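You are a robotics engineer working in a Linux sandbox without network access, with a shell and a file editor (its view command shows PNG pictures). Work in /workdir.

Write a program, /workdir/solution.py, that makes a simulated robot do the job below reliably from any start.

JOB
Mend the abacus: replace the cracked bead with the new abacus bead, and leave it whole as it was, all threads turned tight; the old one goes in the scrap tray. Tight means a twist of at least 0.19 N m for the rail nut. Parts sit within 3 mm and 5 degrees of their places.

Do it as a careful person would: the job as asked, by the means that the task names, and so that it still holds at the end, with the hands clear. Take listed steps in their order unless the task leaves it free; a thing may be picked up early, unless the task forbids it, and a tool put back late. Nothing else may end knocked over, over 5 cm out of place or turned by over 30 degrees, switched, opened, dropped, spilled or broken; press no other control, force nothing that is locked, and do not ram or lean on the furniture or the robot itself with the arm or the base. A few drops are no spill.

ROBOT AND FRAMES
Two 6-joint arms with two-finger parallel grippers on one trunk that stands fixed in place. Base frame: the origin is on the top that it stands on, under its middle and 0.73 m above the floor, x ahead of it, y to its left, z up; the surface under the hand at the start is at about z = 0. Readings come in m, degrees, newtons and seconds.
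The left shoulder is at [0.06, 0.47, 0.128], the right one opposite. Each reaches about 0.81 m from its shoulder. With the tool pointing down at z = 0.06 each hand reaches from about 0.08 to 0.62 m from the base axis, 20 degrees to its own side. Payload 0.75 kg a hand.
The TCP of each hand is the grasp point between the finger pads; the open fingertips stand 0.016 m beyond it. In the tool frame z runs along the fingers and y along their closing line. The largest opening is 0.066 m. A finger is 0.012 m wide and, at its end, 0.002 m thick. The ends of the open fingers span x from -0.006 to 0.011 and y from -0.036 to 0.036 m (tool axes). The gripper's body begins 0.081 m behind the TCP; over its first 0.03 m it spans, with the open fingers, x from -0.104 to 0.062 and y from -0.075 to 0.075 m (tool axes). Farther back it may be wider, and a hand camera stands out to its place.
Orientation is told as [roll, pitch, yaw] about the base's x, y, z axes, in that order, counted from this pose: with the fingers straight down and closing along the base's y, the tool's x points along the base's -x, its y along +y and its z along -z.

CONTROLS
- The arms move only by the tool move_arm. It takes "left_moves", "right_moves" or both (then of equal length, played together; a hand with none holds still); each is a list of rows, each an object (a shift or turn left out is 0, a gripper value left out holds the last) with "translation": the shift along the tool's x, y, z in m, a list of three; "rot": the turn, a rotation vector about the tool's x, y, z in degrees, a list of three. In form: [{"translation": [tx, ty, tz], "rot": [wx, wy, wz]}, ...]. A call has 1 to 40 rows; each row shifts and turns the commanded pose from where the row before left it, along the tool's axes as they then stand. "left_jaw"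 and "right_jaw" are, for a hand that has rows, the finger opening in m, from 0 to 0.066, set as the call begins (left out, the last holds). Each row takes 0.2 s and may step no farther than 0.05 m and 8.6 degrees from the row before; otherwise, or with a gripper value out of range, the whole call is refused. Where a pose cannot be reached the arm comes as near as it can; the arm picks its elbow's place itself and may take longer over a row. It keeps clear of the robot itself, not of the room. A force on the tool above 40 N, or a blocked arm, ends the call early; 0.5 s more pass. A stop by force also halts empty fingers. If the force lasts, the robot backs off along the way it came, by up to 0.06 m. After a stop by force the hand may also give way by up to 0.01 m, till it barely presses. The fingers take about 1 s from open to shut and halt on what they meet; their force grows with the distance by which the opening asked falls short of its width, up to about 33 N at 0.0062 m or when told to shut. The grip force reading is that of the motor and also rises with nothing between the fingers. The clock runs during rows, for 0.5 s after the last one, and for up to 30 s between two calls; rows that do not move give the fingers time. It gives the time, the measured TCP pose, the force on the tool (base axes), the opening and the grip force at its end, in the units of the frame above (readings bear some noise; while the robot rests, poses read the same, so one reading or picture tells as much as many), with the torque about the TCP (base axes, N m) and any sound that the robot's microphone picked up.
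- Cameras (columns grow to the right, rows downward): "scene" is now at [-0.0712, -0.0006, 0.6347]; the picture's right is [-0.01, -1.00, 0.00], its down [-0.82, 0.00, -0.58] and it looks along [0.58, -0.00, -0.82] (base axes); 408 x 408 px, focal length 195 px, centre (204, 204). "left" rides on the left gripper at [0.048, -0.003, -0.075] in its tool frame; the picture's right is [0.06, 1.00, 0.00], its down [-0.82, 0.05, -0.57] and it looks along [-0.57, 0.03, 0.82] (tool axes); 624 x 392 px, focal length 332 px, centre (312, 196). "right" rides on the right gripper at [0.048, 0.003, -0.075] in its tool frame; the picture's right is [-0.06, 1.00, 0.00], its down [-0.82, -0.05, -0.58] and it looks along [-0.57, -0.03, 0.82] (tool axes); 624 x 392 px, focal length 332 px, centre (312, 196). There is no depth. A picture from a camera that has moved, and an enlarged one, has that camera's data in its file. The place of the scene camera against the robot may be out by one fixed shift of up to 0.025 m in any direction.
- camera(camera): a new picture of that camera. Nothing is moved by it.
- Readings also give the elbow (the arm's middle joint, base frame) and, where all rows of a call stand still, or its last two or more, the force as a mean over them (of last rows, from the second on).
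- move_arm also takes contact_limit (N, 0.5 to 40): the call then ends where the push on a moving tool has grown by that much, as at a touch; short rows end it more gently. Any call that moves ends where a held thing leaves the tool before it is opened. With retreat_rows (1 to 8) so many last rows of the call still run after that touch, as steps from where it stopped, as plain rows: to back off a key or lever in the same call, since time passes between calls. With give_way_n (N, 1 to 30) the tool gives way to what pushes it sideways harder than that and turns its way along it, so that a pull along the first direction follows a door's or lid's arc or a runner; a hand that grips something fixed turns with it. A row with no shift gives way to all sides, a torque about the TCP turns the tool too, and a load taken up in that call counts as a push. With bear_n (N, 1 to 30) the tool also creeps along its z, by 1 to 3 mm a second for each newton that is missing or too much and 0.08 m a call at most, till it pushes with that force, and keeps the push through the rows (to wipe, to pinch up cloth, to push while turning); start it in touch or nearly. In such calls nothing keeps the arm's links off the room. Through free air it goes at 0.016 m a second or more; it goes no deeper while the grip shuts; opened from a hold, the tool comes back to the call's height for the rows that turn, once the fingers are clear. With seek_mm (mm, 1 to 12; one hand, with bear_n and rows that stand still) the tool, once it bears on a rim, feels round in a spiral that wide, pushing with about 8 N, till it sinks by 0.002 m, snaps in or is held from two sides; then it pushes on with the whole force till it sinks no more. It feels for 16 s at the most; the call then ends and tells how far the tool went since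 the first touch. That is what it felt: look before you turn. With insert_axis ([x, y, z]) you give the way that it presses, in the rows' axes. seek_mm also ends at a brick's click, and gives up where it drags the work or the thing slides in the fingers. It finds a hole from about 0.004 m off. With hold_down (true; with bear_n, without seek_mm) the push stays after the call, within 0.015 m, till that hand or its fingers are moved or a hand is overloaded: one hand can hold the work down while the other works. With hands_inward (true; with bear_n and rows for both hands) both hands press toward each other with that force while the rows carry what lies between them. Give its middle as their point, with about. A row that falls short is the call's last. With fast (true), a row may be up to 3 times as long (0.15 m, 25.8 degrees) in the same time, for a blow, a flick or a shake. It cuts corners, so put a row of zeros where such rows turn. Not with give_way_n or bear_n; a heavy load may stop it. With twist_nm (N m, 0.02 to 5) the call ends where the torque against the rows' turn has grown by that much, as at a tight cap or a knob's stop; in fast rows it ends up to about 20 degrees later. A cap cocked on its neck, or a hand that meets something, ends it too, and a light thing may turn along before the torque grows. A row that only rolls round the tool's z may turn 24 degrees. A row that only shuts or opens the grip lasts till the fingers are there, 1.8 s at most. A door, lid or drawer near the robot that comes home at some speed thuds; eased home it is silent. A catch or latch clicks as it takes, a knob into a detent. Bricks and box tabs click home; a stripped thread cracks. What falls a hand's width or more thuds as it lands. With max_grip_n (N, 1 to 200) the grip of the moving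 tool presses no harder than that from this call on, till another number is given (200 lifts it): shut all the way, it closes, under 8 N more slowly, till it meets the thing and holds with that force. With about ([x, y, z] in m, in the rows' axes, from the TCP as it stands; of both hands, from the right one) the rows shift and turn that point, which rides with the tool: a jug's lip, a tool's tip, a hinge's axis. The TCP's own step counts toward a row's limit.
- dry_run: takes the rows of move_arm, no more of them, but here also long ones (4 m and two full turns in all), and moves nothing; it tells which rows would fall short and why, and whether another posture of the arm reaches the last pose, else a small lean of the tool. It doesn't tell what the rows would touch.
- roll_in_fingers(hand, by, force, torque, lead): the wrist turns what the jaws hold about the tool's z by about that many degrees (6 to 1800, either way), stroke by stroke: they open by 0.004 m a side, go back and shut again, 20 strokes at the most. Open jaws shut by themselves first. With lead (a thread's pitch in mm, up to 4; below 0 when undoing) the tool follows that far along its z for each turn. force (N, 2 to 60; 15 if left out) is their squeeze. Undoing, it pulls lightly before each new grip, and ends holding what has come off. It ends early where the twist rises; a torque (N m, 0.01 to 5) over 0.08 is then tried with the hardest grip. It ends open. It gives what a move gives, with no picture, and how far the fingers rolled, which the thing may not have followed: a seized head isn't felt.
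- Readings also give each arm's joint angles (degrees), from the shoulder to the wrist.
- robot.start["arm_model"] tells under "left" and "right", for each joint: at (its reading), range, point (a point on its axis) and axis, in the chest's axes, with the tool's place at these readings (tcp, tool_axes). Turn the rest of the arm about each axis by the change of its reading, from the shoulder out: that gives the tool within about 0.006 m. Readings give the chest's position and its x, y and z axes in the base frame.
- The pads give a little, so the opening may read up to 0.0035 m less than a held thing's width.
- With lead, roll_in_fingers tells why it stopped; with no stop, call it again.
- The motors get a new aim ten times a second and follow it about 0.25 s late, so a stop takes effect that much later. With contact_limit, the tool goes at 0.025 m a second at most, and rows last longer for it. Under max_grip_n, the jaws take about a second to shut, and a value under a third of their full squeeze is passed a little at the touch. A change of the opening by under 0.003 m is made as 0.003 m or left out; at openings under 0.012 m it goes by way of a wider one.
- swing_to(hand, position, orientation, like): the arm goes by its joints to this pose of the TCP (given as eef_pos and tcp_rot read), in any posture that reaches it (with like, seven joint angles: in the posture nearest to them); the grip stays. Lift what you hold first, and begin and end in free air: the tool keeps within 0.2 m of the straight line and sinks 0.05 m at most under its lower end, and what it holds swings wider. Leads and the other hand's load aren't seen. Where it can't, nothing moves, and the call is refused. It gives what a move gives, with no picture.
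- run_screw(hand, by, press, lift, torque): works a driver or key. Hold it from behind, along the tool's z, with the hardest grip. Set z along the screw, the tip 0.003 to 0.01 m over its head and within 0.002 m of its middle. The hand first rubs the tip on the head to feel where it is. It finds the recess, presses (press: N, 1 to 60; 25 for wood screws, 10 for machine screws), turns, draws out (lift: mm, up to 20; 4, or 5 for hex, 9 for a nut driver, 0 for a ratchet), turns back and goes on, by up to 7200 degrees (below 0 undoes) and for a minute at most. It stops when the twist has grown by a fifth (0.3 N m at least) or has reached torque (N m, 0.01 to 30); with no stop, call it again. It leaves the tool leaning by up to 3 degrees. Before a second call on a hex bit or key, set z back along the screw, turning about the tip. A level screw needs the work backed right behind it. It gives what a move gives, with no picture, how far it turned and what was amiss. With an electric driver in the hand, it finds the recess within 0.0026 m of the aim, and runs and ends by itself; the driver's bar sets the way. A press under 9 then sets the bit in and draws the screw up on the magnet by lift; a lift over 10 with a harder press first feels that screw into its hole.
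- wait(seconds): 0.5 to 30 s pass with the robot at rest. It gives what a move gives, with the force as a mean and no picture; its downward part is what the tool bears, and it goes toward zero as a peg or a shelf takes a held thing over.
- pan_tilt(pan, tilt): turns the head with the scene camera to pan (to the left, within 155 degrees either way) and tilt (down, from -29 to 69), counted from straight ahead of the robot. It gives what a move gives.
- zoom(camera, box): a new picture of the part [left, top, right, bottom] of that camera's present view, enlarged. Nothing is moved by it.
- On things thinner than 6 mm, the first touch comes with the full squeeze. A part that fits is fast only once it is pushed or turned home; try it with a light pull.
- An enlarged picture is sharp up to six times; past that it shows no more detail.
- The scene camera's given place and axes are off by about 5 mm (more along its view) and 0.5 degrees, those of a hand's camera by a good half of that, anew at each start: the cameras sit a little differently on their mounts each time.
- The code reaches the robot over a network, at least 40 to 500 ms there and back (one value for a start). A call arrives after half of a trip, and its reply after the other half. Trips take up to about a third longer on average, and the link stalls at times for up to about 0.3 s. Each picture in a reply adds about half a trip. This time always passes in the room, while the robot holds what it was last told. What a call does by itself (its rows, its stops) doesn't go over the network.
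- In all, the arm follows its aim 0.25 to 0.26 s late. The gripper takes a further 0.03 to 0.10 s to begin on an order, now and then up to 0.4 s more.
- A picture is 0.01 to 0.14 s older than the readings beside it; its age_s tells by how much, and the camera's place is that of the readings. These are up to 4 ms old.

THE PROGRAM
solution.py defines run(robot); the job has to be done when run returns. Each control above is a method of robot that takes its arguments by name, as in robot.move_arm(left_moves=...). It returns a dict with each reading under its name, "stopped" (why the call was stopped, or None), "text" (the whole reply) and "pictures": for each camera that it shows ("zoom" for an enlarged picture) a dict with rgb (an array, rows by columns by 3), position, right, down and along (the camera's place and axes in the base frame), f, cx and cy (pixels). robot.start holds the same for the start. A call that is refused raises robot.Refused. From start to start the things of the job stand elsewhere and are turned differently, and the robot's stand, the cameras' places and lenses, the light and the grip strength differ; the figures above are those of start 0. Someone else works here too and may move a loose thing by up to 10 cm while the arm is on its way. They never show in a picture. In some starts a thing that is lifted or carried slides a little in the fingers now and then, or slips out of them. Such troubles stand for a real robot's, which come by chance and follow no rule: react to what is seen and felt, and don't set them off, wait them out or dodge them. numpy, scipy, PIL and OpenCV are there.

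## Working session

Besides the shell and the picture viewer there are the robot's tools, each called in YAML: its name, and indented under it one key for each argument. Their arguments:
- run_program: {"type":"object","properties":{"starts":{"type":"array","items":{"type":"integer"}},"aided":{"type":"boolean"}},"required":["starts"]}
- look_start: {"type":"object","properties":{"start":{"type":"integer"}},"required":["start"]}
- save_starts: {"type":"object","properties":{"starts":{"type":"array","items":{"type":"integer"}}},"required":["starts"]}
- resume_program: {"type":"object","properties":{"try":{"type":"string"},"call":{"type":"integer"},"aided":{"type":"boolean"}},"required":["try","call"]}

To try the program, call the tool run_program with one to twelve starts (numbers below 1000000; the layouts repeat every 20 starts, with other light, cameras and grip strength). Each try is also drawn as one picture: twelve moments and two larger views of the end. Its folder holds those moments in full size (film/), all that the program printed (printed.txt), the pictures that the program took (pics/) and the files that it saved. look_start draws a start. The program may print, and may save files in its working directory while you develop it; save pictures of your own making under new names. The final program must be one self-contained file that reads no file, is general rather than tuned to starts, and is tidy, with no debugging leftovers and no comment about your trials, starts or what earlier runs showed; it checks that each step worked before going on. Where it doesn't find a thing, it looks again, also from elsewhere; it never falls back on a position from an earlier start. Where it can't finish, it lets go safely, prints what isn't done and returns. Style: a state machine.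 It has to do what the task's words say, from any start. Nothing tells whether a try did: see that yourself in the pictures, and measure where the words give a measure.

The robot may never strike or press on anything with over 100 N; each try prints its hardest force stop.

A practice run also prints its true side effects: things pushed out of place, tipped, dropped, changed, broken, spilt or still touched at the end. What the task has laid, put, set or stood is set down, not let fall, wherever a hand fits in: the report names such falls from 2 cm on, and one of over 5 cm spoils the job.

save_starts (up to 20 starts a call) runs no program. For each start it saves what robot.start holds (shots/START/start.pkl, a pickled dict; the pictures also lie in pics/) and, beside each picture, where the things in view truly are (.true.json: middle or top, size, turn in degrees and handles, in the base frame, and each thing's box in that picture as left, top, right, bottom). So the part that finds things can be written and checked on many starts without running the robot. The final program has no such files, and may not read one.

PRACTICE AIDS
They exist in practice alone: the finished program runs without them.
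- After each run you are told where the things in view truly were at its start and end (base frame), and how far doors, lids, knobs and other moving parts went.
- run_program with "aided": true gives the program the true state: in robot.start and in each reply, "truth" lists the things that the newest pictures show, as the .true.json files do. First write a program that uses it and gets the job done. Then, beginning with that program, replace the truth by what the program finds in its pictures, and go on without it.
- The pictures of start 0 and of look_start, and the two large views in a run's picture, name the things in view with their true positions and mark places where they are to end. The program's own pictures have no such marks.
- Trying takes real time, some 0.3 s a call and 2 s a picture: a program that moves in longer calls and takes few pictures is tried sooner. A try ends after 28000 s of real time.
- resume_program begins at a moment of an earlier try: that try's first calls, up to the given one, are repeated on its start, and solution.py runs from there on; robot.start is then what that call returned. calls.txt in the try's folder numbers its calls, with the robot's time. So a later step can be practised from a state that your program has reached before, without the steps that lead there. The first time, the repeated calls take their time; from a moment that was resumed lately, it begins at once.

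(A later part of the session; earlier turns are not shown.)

```bash
cd /workdir && cat src/e_eyes.py src/f_plan.py
```

```text
# ---------------------------------------------------------------- the parts, and keeping track of them
MIDDLE = UP * .0085      # the point of a part by which it is gripped


class Part:
    """A bead, a nut or the rail. Its origin is the middle of its underside; `home` is its place in the axes of the abacus."""

    def __init__(self, kind, name, home, where='abacus'):
        self.kind, self.name, self.home = kind, name, np.array(home, float)
        self.where = where                  # abacus, stud (a nut that is not tight), hand, lying, tray or lost
        self.T, self.tilt = None, 0         # the level pose of the spot where it was last known, and its lean toward x there
        self.sure = False                   # whether that lean is known
        self.rise = 0                       # how far a nut stands over its seat
        self.arm = None                     # the arm that serves its place
        self.tries = self.misses = 0        # the steps begun with it, and the failures to put it on
        self.shape = getattr(Shape(), kind)((0, 0, 0))
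        self.width = {'nut': .025, 'rail': .03}.get(kind, .028)
        self.entry = STUD_TOP if kind in ('nut', 'rail') else ROD_TOP
        self.spine = np.outer(np.linspace(-.09, .09, 9) if kind == 'rail' else [0], (1, 0, 0))

    def hold(self, pitch=0):
        """Its pose in the tool's axes when it lies amid the pads. Over a bead the gripper's body tips up a little."""
        pitch += .03 * (self.kind in ('bead', 'cracked'))
        return pose((PAD_X, 0, .009)) @ inv(grasp_pose(MIDDLE, 0, pitch))

    def height(self, tilt):
        """How high its middle lies when it rests with this lean."""
        return max(r * abs(np.sin(tilt)) + (MIDDLE[2] - z) * np.cos(tilt) for _, _, z, r in self.shape.rings + [[0, 0, 0, 0]])

    def lie(self, tilt):
        """Its pose against the spot on which it rests with this lean."""
        return pose(UP * self.height(tilt), rot((0, tilt, 0))) @ pose(-MIDDLE)

    def lies(self):
        """The turns and leans in which it may have come to rest."""
        around = np.radians(np.arange(0, 360, 45))
        if self.kind == 'nut':
            return [(0, 0), (0, np.pi)] + [(turn, np.pi / 2) for turn in around]
        return [(0, 0)] + [(turn, tilt) for tilt, turns in ((.7, around), (np.pi / 2, around[:4])) for turn in turns if self.kind != 'rail']

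    def note(self, T):
        """Remember that it rests in this pose."""
        middle, axis = apply(T, MIDDLE), T[:3, 2]
        yaw = np.arctan2(axis[1], axis[0]) if np.hypot(*axis[:2]) > .3 else heading(T)
        self.tilt = np.arctan2(axis @ rot(UP * yaw)[:, 0], axis[2])
        self.T = level(middle, yaw, middle[2] - self.height(self.tilt))

    @property
    def round(self):
        """Whether it can be gripped from any side."""
        return self.kind != 'rail' and abs(np.sin(self.tilt)) < .2


class Eyes:
    """Finds the abacus, the parts and the tray in pictures."""

    def __init__(self, robot, belief, room):
        self.robot, self.belief, self.room = robot, belief, room
        self.nuts = [Part('nut', name + ' rail nut', (end * STUD_X, 0, RAIL_Z + RAIL_H)) for name, end in (('near', -1), ('far', 1))]
        self.rail = Part('rail', 'rail', (0, 0, RAIL_Z))
        self.beads = {(rod, tier): Part('bead', 'bead', (rod * ROD_GAP, 0, BEAM_Z + tier * BEAD_H)) for rod in RODS for tier in TIERS}
        self.parts = [*self.nuts, self.rail, *self.beads.values()]
        self.tray, self.abacus_in_scene, self.mistakes = None, None, []
        self.stand, self.bulk = Shape().stand(), Shape()
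        for x, (length, width), height in BULK:
            self.bulk.box((x - length - .004, -width - .004, 0), (x + length + .004, width + .004, height), PLAIN)

    def those(self, where):
        return [part for part in self.parts if part.where == where]

    def home(self, part, height=None, yaw=None):
        """The part's pose at its place, or over it with its underside at the given height."""
        abacus = self.belief.abacus
        return level(apply(abacus, part.home), heading(abacus) if yaw is None else yaw, part.home[2] + part.rise if height is None else height)

    def frame(self, without=None):
        return Shape().frame([part for part in self.those('abacus') if part is not without])

    def loose_bodies(self, arm, without=None):
        """The load and any loose nut, in the camera's axes."""
        bodies = [(part, inv(arm.eye) @ self.home(part)) for part in self.those('stud')] + [(arm.load, inv(arm.mount) @ arm.hold)]
        return [(part.shape, T) for part, T in bodies if part and part is not without]

    # the scene camera
    def scene(self, middle=None, radius=None):
        """A picture of the scene camera, or of a part of its view."""
        pic = Picture(self.robot.camera(camera='scene')['pictures']['scene'])
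        return pic if middle is None else self.enlarged(pic, middle, radius)

    def enlarged(self, pic, middle, radius):
        X = apply(inv(pic.told), middle)
        half = min(pic.f * radius / X[2], pic.size.min() / 2)
        u = np.clip(pic.pixels(X), half, pic.size - half)
        return Picture(self.robot.zoom(camera='scene', box=np.r_[u - half, u + half].round().tolist())['pictures']['zoom'], pic.table)

    def scene_eye(self, pic):
        return pose(self.belief.abacus[:3, 3] - self.abacus_in_scene) @ pic.told

    def find_abacus(self):
        """Its pose as the scene camera has it, or None."""
        whole = self.scene()
        view = TopView(whole, whole.told, [], .05)
        timber = view.seen & (view.red > .25) & (view.blue < -.12) & (XY[..., 0] > .05)
        labels, count = ndimage.label(ndimage.binary_closing(timber, iterations=5))
        blobs = sorted((XY[labels == k + 1] for k in range(count)), key=lambda blob: abs(np.log(len(blob) * CELL ** 2 / .025)))
        shape = self.frame().stand()
        for blob in (blob for blob in blobs[:3] if len(blob) > 500):
            middle, (x, y) = blob.mean(0), np.linalg.eigh(np.cov(blob.T))[1][:, 1]
            pic = self.enlarged(whole, (*middle, .07), .19)
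            for turn in (0, .4, -.4, .8, -.8, 1.2, -1.2, 1.6):
                guess = inv(pic.told) @ level(middle, np.arctan2(y, x) + turn)
                fit = Fit(pic, shape, guess, [.025, .025, .015, .008, .008, .15]).search((20, 10, 5, 2.5)).refine()
                if fit.share > .7 and fit.count > 150:
                    self.abacus_in_scene = (pic.told @ fit.T)[:3, 3]
                    return pic.told @ fit.T
        return None

    # the abacus in a hand's camera
    def fit_frame(self, arm, pic, spread, without=None):
        guess, pivot = inv(arm.eye) @ self.belief.abacus, apply(inv(self.belief.abacus), arm.T[:3, 3])
        others = [(self.stand, guess)] + self.loose_bodies(arm) + ([(without.shape, inv(arm.eye) @ self.home(without))] if without else [])
        shape = self.frame(without)
        fit = Fit(pic, shape, guess, spread, others, pivot).refine()
        if fit.share < .7:
            fit = max(fit, Fit(pic, shape, guess, 1.5 * spread, others, pivot).search((5, 2.5)).refine(), key=lambda f: f.share)
        return fit if fit.share > .5 and fit.count > 30 else None

    def sight(self, arm, pic, without=None):
        """Learn from the picture how the hand lies against the frame; True if that was seen."""
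        belief, floor = self.belief, np.repeat([.0012, .005], 3)
        H = belief.against_abacus(arm)
        if (belief.doubt(H) > np.repeat([.003, .015], 3)).any():
            fit = Fit(pic, self.frame().stand(), inv(arm.eye) @ belief.abacus, 1.5 * belief.doubt(H) + floor, self.loose_bodies(arm),
                      apply(inv(belief.abacus), arm.T[:3, 3])).search((20, 10, 5, 2.5)).refine()
            if fit.share < .6 or fit.count < 100:
                return False
            belief.learn(H, -fit.offset, 40 * np.linalg.inv(fit.information) + np.diag(np.repeat([.001, .003], 3) ** 2))
            H = belief.against_abacus(arm)
        fit = self.fit_frame(arm, pic, 1.5 * belief.doubt(H) + floor, without)
        if fit:
            belief.learn(H, -fit.offset, 6 * np.linalg.inv(fit.information) + np.diag(np.repeat([.0002, .001], 3) ** 2))
        return fit is not None

    def redness(self, arm, pic):
        """How red each bead over the beam looks, where it can be seen."""
        u = np.stack(np.meshgrid(*(np.arange(0, n, 4) for n in pic.size)), -1).reshape(-1, 2)
        u = u[pic.shows(u)]
        eye = inv(self.belief.abacus) @ arm.eye
        rays = pic.rays(u) @ eye[:3, :3].T
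        depth, material = self.frame().cast(eye[:3, 3], rays)
        u, X = u[material == BEAD], eye[:3, 3] + rays[material == BEAD] * depth[material == BEAD, None]
        places = np.c_[np.round(X[:, 0] / ROD_GAP), np.floor((X[:, 2] - BEAM_Z) / BEAD_H)]
        samples = {place: pic.red[u[:, 1], u[:, 0]][(places == place).all(1)] for place in self.beads}
        return {place: np.median(red) for place, red in samples.items() if len(red) >= 6}

    # single parts in a hand's camera
    def fit_part(self, arm, pic, part, guesses, spread, enough=1.6):
        """The part's pose in the tool's axes, from the first guess that fits well enough or else from the best, or None."""
        abacus = inv(arm.eye) @ self.belief.abacus
        others = [(self.stand, abacus), (self.frame(part), abacus)] + self.loose_bodies(arm, part)
        best, least = None, 1.17
        for guess in guesses:
            fit = Fit(pic, part.shape, inv(arm.mount) @ guess, spread(guess) if callable(spread) else spread, others, MIDDLE).search().refine()
            score = fit.share + fit.likeness() if fit.share > .55 and fit.count > 20 else 0
            if score > least:
                best, least = arm.mount @ fit.T, score
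            if score > enough:
                break
        return best

    def gauge(self, arm, pic):
        """Measure how the load lies in the fingers, where it may have slid or swung; True if it was seen."""
        down, turn = -arm.T[2, :3], .015 if arm.load.kind == 'rail' else 1e-4
        swung = [arm.hold @ pose(MIDDLE, rot((0, tilt, 0))) @ pose(-MIDDLE) for tilt in (-.3, .3)]
        hold = self.fit_part(arm, pic, arm.load, [arm.hold], [.002, .0007, .002, .015, .06, turn])
        if hold is None:
            hold = self.fit_part(arm, pic, arm.load, [pose(.009 * down) @ arm.hold, arm.hold] + swung, [.004, .0007, .004, .015, .15, turn])
        if hold is not None:
            arm.hold = hold
        return hold is not None

    def find_on_stud(self, arm, pic, nut):
        """Note the axis and the rise of a nut that sits on its stud; True if it was seen."""
        seen = self.fit_part(arm, pic, nut, [inv(arm.T) @ self.home(nut)], [.002, .002, .003, .02, .02, 1e-4])
        nut.note(self.home(nut) if seen is None else arm.T @ seen)
        nut.rise = nut.T[2, 3] - nut.home[2]
        return seen is not None

    def find_on_abacus(self, arm, pic, part):
        """Note a lost part that has fallen back to its place, or that is perched over it."""
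        heights = [part.home[2] + .004 * (part.kind == 'nut'), part.entry] + [part.entry - .01] * (part.kind == 'rail')
        guesses = [inv(arm.T) @ self.home(part, height) for height in heights]
        seen = self.fit_part(arm, pic, part, guesses, [.002, .002, .003, .02, .04, .02 if part.kind == 'rail' else 1e-4])
        if seen is not None:
            part.note(arm.T @ seen)
            off = np.abs(apply(inv(self.belief.abacus) @ arm.T @ seen, part.spine) - part.spine - part.home).max(0)
            if part.kind == 'nut':
                part.where, part.rise = 'stud' if (off < (.003, .003, .008)).all() else 'lying', off[2]
            else:
                part.where = 'abacus' if (off < .003).all() else 'lying'

    def load_on_frame(self, arm):
        """The pose of the load in the frame's own axes, from one picture of both, or None."""
        pic = arm.picture()
        if self.gauge(arm, pic):
            fit = self.fit_frame(arm, pic, np.array([.002, .002, .003, .01, .015, .008]))
            if fit:
                return inv(arm.mount @ fit.T) @ arm.hold
        return None

    def find_lying(self, arm, part):
        """Look closely at the part where it should lie, and note its pose; True if it is there."""
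        pic, spot = arm.picture(), part.T
        self.room.note(self.top_view(arm, pic, 0))
        if spot[2, 3] < .02 and part.kind != 'rail':
            found = [T[:2, 3] for T in self.strays(self.top_view(arm, pic, .009), part)] or [spot[:2, 3]]
            xy = min(found, key=lambda xy: np.linalg.norm(xy - spot[:2, 3]))
            spot = level(xy, heading(spot), self.floor(xy))
        lies = [(0, part.tilt)] + [lie for lie in part.lies() if lie != (0, part.tilt)]
        guesses = [inv(arm.T) @ spot @ level((0, 0), turn) @ part.lie(tilt) for turn, tilt in lies]
        yaw = .05 if part.kind == 'rail' else .25
        spread = lambda guess: np.hypot([.005, .005, .004, .01, .01, 1e-4], np.r_[0, 0, 0, yaw * self.turning(part, arm.T @ guess)])
        seen = self.fit_part(arm, pic, part, guesses, spread, 1.5 if part.sure else 2)
        part.sure = seen is not None
        if seen is None:
            return False
        part.note(arm.T @ seen)
        if spot[2, 3] == 0:
            T, _, H = arm.true(arm.q)
            self.belief.learn((H[2] + np.cross(H[3:].T, T[:3, :3] @ seen[:3, 3])[:, 2])[None], [-part.T[2, 3]], [[.001 ** 2]])
            part.note(arm.T @ seen)
            part.T[2, 3] = 0
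        return True

    @staticmethod
    def turning(part, T):
        """How a turn about the upright shows in the part's own axes, leaving out a round part's spin."""
        return np.abs(T[2, :3]) * (1, 1, part.kind == 'rail')

    # the table
    def floor(self, xy):
        if patch(self.belief.abacus, BOARD, xy):
            return BOARD_Z
        return TRAY_FLOOR if self.tray is not None and patch(self.tray, TRAY, xy) else 0

    def top_view(self, arm, pic, height):
        load = [(arm.load.shape, arm.T @ arm.hold)] if arm.load else []
        return TopView(pic, arm.eye, load if height > RAIL_Z else load + [(self.bulk, self.belief.abacus)], height)

    def strays(self, view, part):
        """Those things in view that could be this part, as no other part is known to be there."""
        others = [other for other in self.parts if other is not part and other.kind in (part.kind, 'rail')]
        taken = [X[:2] for other in others if other.where == 'lying' for X in apply(other.T, other.spine)]
        taken += [self.home(nut)[:2, 3] for nut in self.nuts if nut.where in ('abacus', 'stud')]
        taken += [xy for xy in self.mistakes if sum(np.linalg.norm(xy - other) < .02 for other in self.mistakes) > 1]
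        return [T for T in view.parts(part.kind) if all(np.linalg.norm(T[:2, 3] - xy) > .02 for xy in taken)]

    def scan(self, view_at):
        """Take in the table, the tray and any lost part from a picture, given as top views by height; returns the cells seen."""
        floor = view_at(0)
        self.room.note(floor)
        if self.tray is None:
            self.tray = next(iter(view_at(TRAY_H * .7).trays()), None)
        for part in self.those('lost'):
            for T in self.strays(view_at(.009), part)[:1]:
                flipped = part.T is not None and np.cos(heading(T) - heading(part.T)) < 0
                part.T, part.tilt = level(T[:2, 3], heading(T) + np.pi * flipped, self.floor(T[:2, 3])), 0
                part.where = 'tray' if part.kind == 'cracked' and part.T[2, 3] == TRAY_FLOOR else 'lying'
        return floor.seen

    def scan_hand(self, arm, pic):
        for nut in (nut for nut in self.nuts if nut.where == 'lost' and self.rail.where == 'abacus'):
            for T in self.strays(self.top_view(arm, pic, nut.home[2] + .01), nut):
                if patch(self.belief.abacus, (FRAME_X, FRAME_Y), T[:2, 3]):
                    nut.where, nut.T, nut.tilt = 'lying', raised(T, nut.home[2]), 0
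        return self.scan(lambda height: self.top_view(arm, pic, height))

    def scan_scene(self):
        whole, seen = self.scene(), False
        for pic in [self.enlarged(whole, (.26, y, 0), .28) for y in (.17, -.17)] + [whole]:
            seen = seen | self.scan(lambda height: TopView(pic, self.scene_eye(pic), [(self.bulk, self.belief.abacus)], height))
        return seen

    def sees_tray(self, view):
        """Whether the tray stands where it was last seen."""
        red, inner, outer = view.scarlet > .5, patch(self.tray, TRAY - .016) & view.seen, ~patch(self.tray, TRAY + .016) & view.seen
        return inner.sum() > 30 and red[inner].mean() > .8 and (red & outer & patch(self.tray, TRAY + .06)).sum() < 60

    def in_tray(self, view):
        """Whether a bead shows amid the red of the tray."""
        found = view.match(1 - view.scarlet, .011, (.006, .012), [0], .55)
        return any((np.abs(apply(inv(self.tray), T[:3, 3])[:2]) < TRAY - .005).all() for _, T in found)

    def low_things(self, without=None, tray=True):
        """The cells under the parts that lie about and under the wall of the tray."""
        mask = np.zeros(XY.shape[:2], bool)
        for part in self.those('lying'):
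            if part is not without:
                mask |= patch(part.T, (FRAME_X if part.kind == 'rail' else .014, .015))
        return mask | patch(self.tray, TRAY) & ~patch(self.tray, TRAY - .005) if tray and self.tray is not None else mask


# ---------------------------------------------------------------- choosing poses
YAWS = np.radians(np.arange(0, 360, 15))
HOVER = .04
PITCH = np.radians([-37, 42])      # how far the hand can pitch with its fingertips at the table
STEADY = .45                       # a part that is let go with less lean than this stands upright


class Planner:
    """Chooses routes, viewpoints, grasps and free spots that the arms can reach with room to spare."""

    def __init__(self, arms, eyes, room):
        self.arms, self.eyes, self.room = arms, eyes, room

    def margins(self, arm, tools, layers, opening):
        """The clearance of each tool pose, or -1 where it is out of reach."""
        tools = np.array(tools)
        reached, margins = arm.reaches(tools), np.full(len(tools), -1.)
        if reached.any():
            margins[reached] = self.room.clearance(arm, tools[reached], layers, opening)
        return margins

    def route(self, arm, T):
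        """The lowest route to T that keeps clear of everything."""
        layers = self.room.layers(self.eyes.low_things())
        for height in (.06, .12, .215, .31):
            way = arm.route(T, height)
            across = [arm.within_reach(raised(arm.T, max(0, height - arm.T[2, 3])))] + [W for W in way if W[2, 3] > height - 1e-3]
            if self.room.clearance(arm, across, layers, arm.width).min() > .012:
                break
        return way

    def viewpoints(self, arm, target, distance, pitches):
        """Tool poses from which the camera has the target in plain view, the nearest first."""
        tools = [grasp_pose((0, 0, 0), yaw, pitch) for yaw in YAWS for pitch in pitches]
        ray = unit(np.array([-.19 if arm.load else -.39, 0, 1]))
        tools = [pose(target - apply(T, arm.mount[:3, 3] + distance * ray)) @ T for T in tools]
        margins = self.margins(arm, tools, self.room.layers(self.eyes.low_things()), WIDE)
        now, roll = arm.T, arm.chain.roll_at
        return sorted((T for T, margin in zip(tools, margins) if margin > .025),
                      key=lambda T: np.linalg.norm((T - now)[:3, 3]) + .1 * abs(roll(T) - roll(now)))

    def table_view(self, xy, arms):
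        """An arm and a pose from which it sees this spot of the table past the abacus, or None."""
        target, abacus = np.r_[xy, .015], inv(self.eyes.belief.abacus)
        for pitches, distance in (((-.3, -.1), .3), ((-.3, -.1, .15), .38), ((.15, .4), .38)):
            for arm in arms:
                for T in self.viewpoints(arm, target, distance, pitches):
                    eye, spot = apply(abacus @ T, arm.mount[:3, 3]), apply(abacus, target)
                    if self.eyes.bulk.cast(eye, unit(spot - eye)[None])[0][0] > np.linalg.norm(spot - eye):
                        return arm, T
        return None

    def grasp(self, part):
        """For a part that lies about: the arm, the tool's pose against the part's spot and the part's pose in the fingers, or None."""
        under, floor, options = cells(part.T[:3, 3]), part.T[2, 3], []
        layers = [(floor - .006 if away[under] == 0 and height < floor + .025 else height, away)
                  for height, away in self.room.layers(self.eyes.low_things(part)) if height > .01]
        lowest = MIDDLE[2] + .005 * (floor == 0 and patch(self.eyes.belief.abacus, BOARD + .022, part.T[:2, 3]))
        pitches = np.r_[np.radians(np.arange(-30, 31, 10)), PITCH]
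        for yaw in (0, np.pi) if part.kind == 'rail' else YAWS:
            crosswise = not part.round and abs(np.sin(yaw)) > .1      # such a grip only serves to move the part to a better spot
            tilt = np.pi * round(part.tilt / np.pi) if part.round else part.tilt * np.sign(np.cos(yaw))
            lie = level((0, 0), yaw) @ part.lie(tilt)
            grips = [raised(lie @ inv(part.hold(pitch + tilt)), max(0, lowest + .004 * abs(np.sin(pitch)) - part.height(tilt))) for pitch in pitches]
            lie = part.lie(part.tilt) if crosswise else lie
            askew = np.abs(wrap(pitches + tilt))
            for arm in self.arms:
                tools = part.T @ np.array(grips)
                margins = self.margins(arm, tools, layers, part.width + .014)
                costs = 7 * (arm is not part.arm) + 2 * (askew > .08) + (2 + 6 * (askew > .8)) * askew
                costs += 200 * np.maximum(.02 - margins, 0) + 800 * np.maximum(.008 - margins, 0)
                if crosswise:
                    costs = 30 + 2 * abs(np.sin(2 * yaw)) + 2 * np.abs(pitches) + 400 * np.maximum(.02 - margins, 0)
                costs += yaw / np.pi if part.kind == 'rail' else .2 * np.abs(arm.chain.roll_at(tools))
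                options += [(cost, arm, grip, inv(grip) @ lie) for cost, grip, margin in zip(costs, grips, margins) if margin > .002]
        return min(options, key=lambda option: option[0])[1:] if options else None

    @staticmethod
    def landings(arm):
        """The leans with which the load may be put down: upright if the hand can pitch that far, or else on its side."""
        if arm.crosswise:
            return [arm.load.tilt]
        askew = np.arctan2(-arm.hold[0, 2], -arm.hold[2, 2])
        tilt = askew - np.clip(askew, *PITCH)
        if abs(tilt) > STEADY:
            return [askew - np.clip(askew - np.sign(askew) * np.pi / 2, *PITCH)]
        return [tilt] + [lean for lean in (-.3, .3) if arm is not arm.load.arm and PITCH[0] < askew - lean < PITCH[1]]

    def spot(self, arm, goal):
        """A pose on the bare table for the arm's load, as near the goal as may be, from which the part's own arm can take it."""
        part, low, turns = arm.load, self.eyes.low_things(), YAWS[::2]
        layers, free = self.room.layers(low), distances(low | ~self.room.bare | patch(self.eyes.belief.abacus, BOARD))
        places = XY[::8, ::8][free[::8, ::8] > .035]
        spots = np.tile([level((0, 0), yaw) for yaw in turns], (len(places), 1, 1))
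        spots[:, :2, 3] = places.repeat(len(turns), 0)

        def cramp(user, grip):
            """What it costs to have a hand in this pose against each spot."""
            margins = self.margins(user, spots @ grip, layers, part.width + .016)
            return np.where(margins > .01, 9 * np.maximum(.03 - margins, 0), np.inf)

        tilts = self.landings(arm)
        puts = np.array([cramp(arm, part.lie(tilt) @ inv(arm.hold)) + .06 * (tilt != tilts[0]) for tilt in tilts])
        tilts = np.take(tilts, puts.argmin(0))
        if len(spots) and abs(tilts[0]) > 1:
            takes = cramp(arm, part.lie(tilts[0]) @ inv(part.hold(tilts[0] + PITCH[int(tilts[0] < 0)])))
        else:
            pitches = [0] + [-.35, .35, *PITCH] * (arm is not part.arm)
            takes = np.min([cramp(part.arm, inv(part.hold(pitch))) + .15 * (pitch != 0) for pitch in pitches], 0)
            if part.kind != 'rail':
                takes = takes.reshape(-1, len(turns)).min(1).repeat(len(turns))
        around = free[cells(np.einsum('mij,nj->mni', spots[:, :3, :3], part.spine) + spots[:, None, :3, 3])].min(1)
        spans = {user: np.linalg.norm(spots[:, :3, 3] - user.chain.shoulder, axis=1) for user in self.arms}
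        shared = np.max(list(spans.values()), 0) < .65      # kept free for passing a part from arm to arm
        costs = puts.min(0) + takes + np.linalg.norm(spots[:, :2, 3] - goal, axis=1) + 5 * np.maximum(.055 - around, 0)
        costs += .04 * (spans[arm] > .56) + .04 * (spans[part.arm] > .56) + .12 * shared * (arm is part.arm)
        costs += .02 * np.abs(arm.chain.roll_at(spots @ inv(arm.hold)) - arm.chain.roll_at(arm.T))
        usable = np.flatnonzero(np.isfinite(costs) & (around > .03))
        best = usable[costs[usable].argmin()] if len(usable) else None
        return None if best is None else spots[best] @ part.lie(tilts[best])

    def over_tray(self, arm, part, hold):
        """The tool pose that lays a part, held like this, in the middle of the tray, or None."""
        middle = UP * (TRAY_FLOOR + .002 + part.height(angle_between(hold, pose(R=DOWN))))
        tools = [arm.within_reach(self.eyes.tray @ grasp_pose(middle, yaw) @ pose(-apply(hold, MIDDLE))) for yaw in YAWS]
        margins = self.margins(arm, tools, self.room.layers(self.eyes.low_things(tray=False)), .04)
        leans = np.array([np.arccos(min(1, -T[2, 2])) for T in tools])
        costs = 3 * leans + 300 * np.maximum(.02 - margins, 0) + .5 * np.abs(np.cos(YAWS)) + .1 * np.abs(arm.chain.roll_at(np.array(tools)))
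        usable = np.flatnonzero((margins > .004) & (leans < .4))
        return tools[usable[costs[usable].argmin()]] if len(usable) else None

    def stroke(self, nut):
        """The hand's heading for a broadside look at the nut, and the two ends of a wrist stroke, of which it is one."""
        middle = nut.arm.chain.azimuth(self.eyes.home(nut)[:3, 3])
        turns = wrap(heading(self.eyes.belief.abacus) + np.array([-.5, .5]) * np.pi - middle)
        look = max((turn for turn in turns if abs(turn) < TWIST), key=abs)
        return middle + look, *sorted((middle + look, middle - np.sign(look) * TWIST))
```

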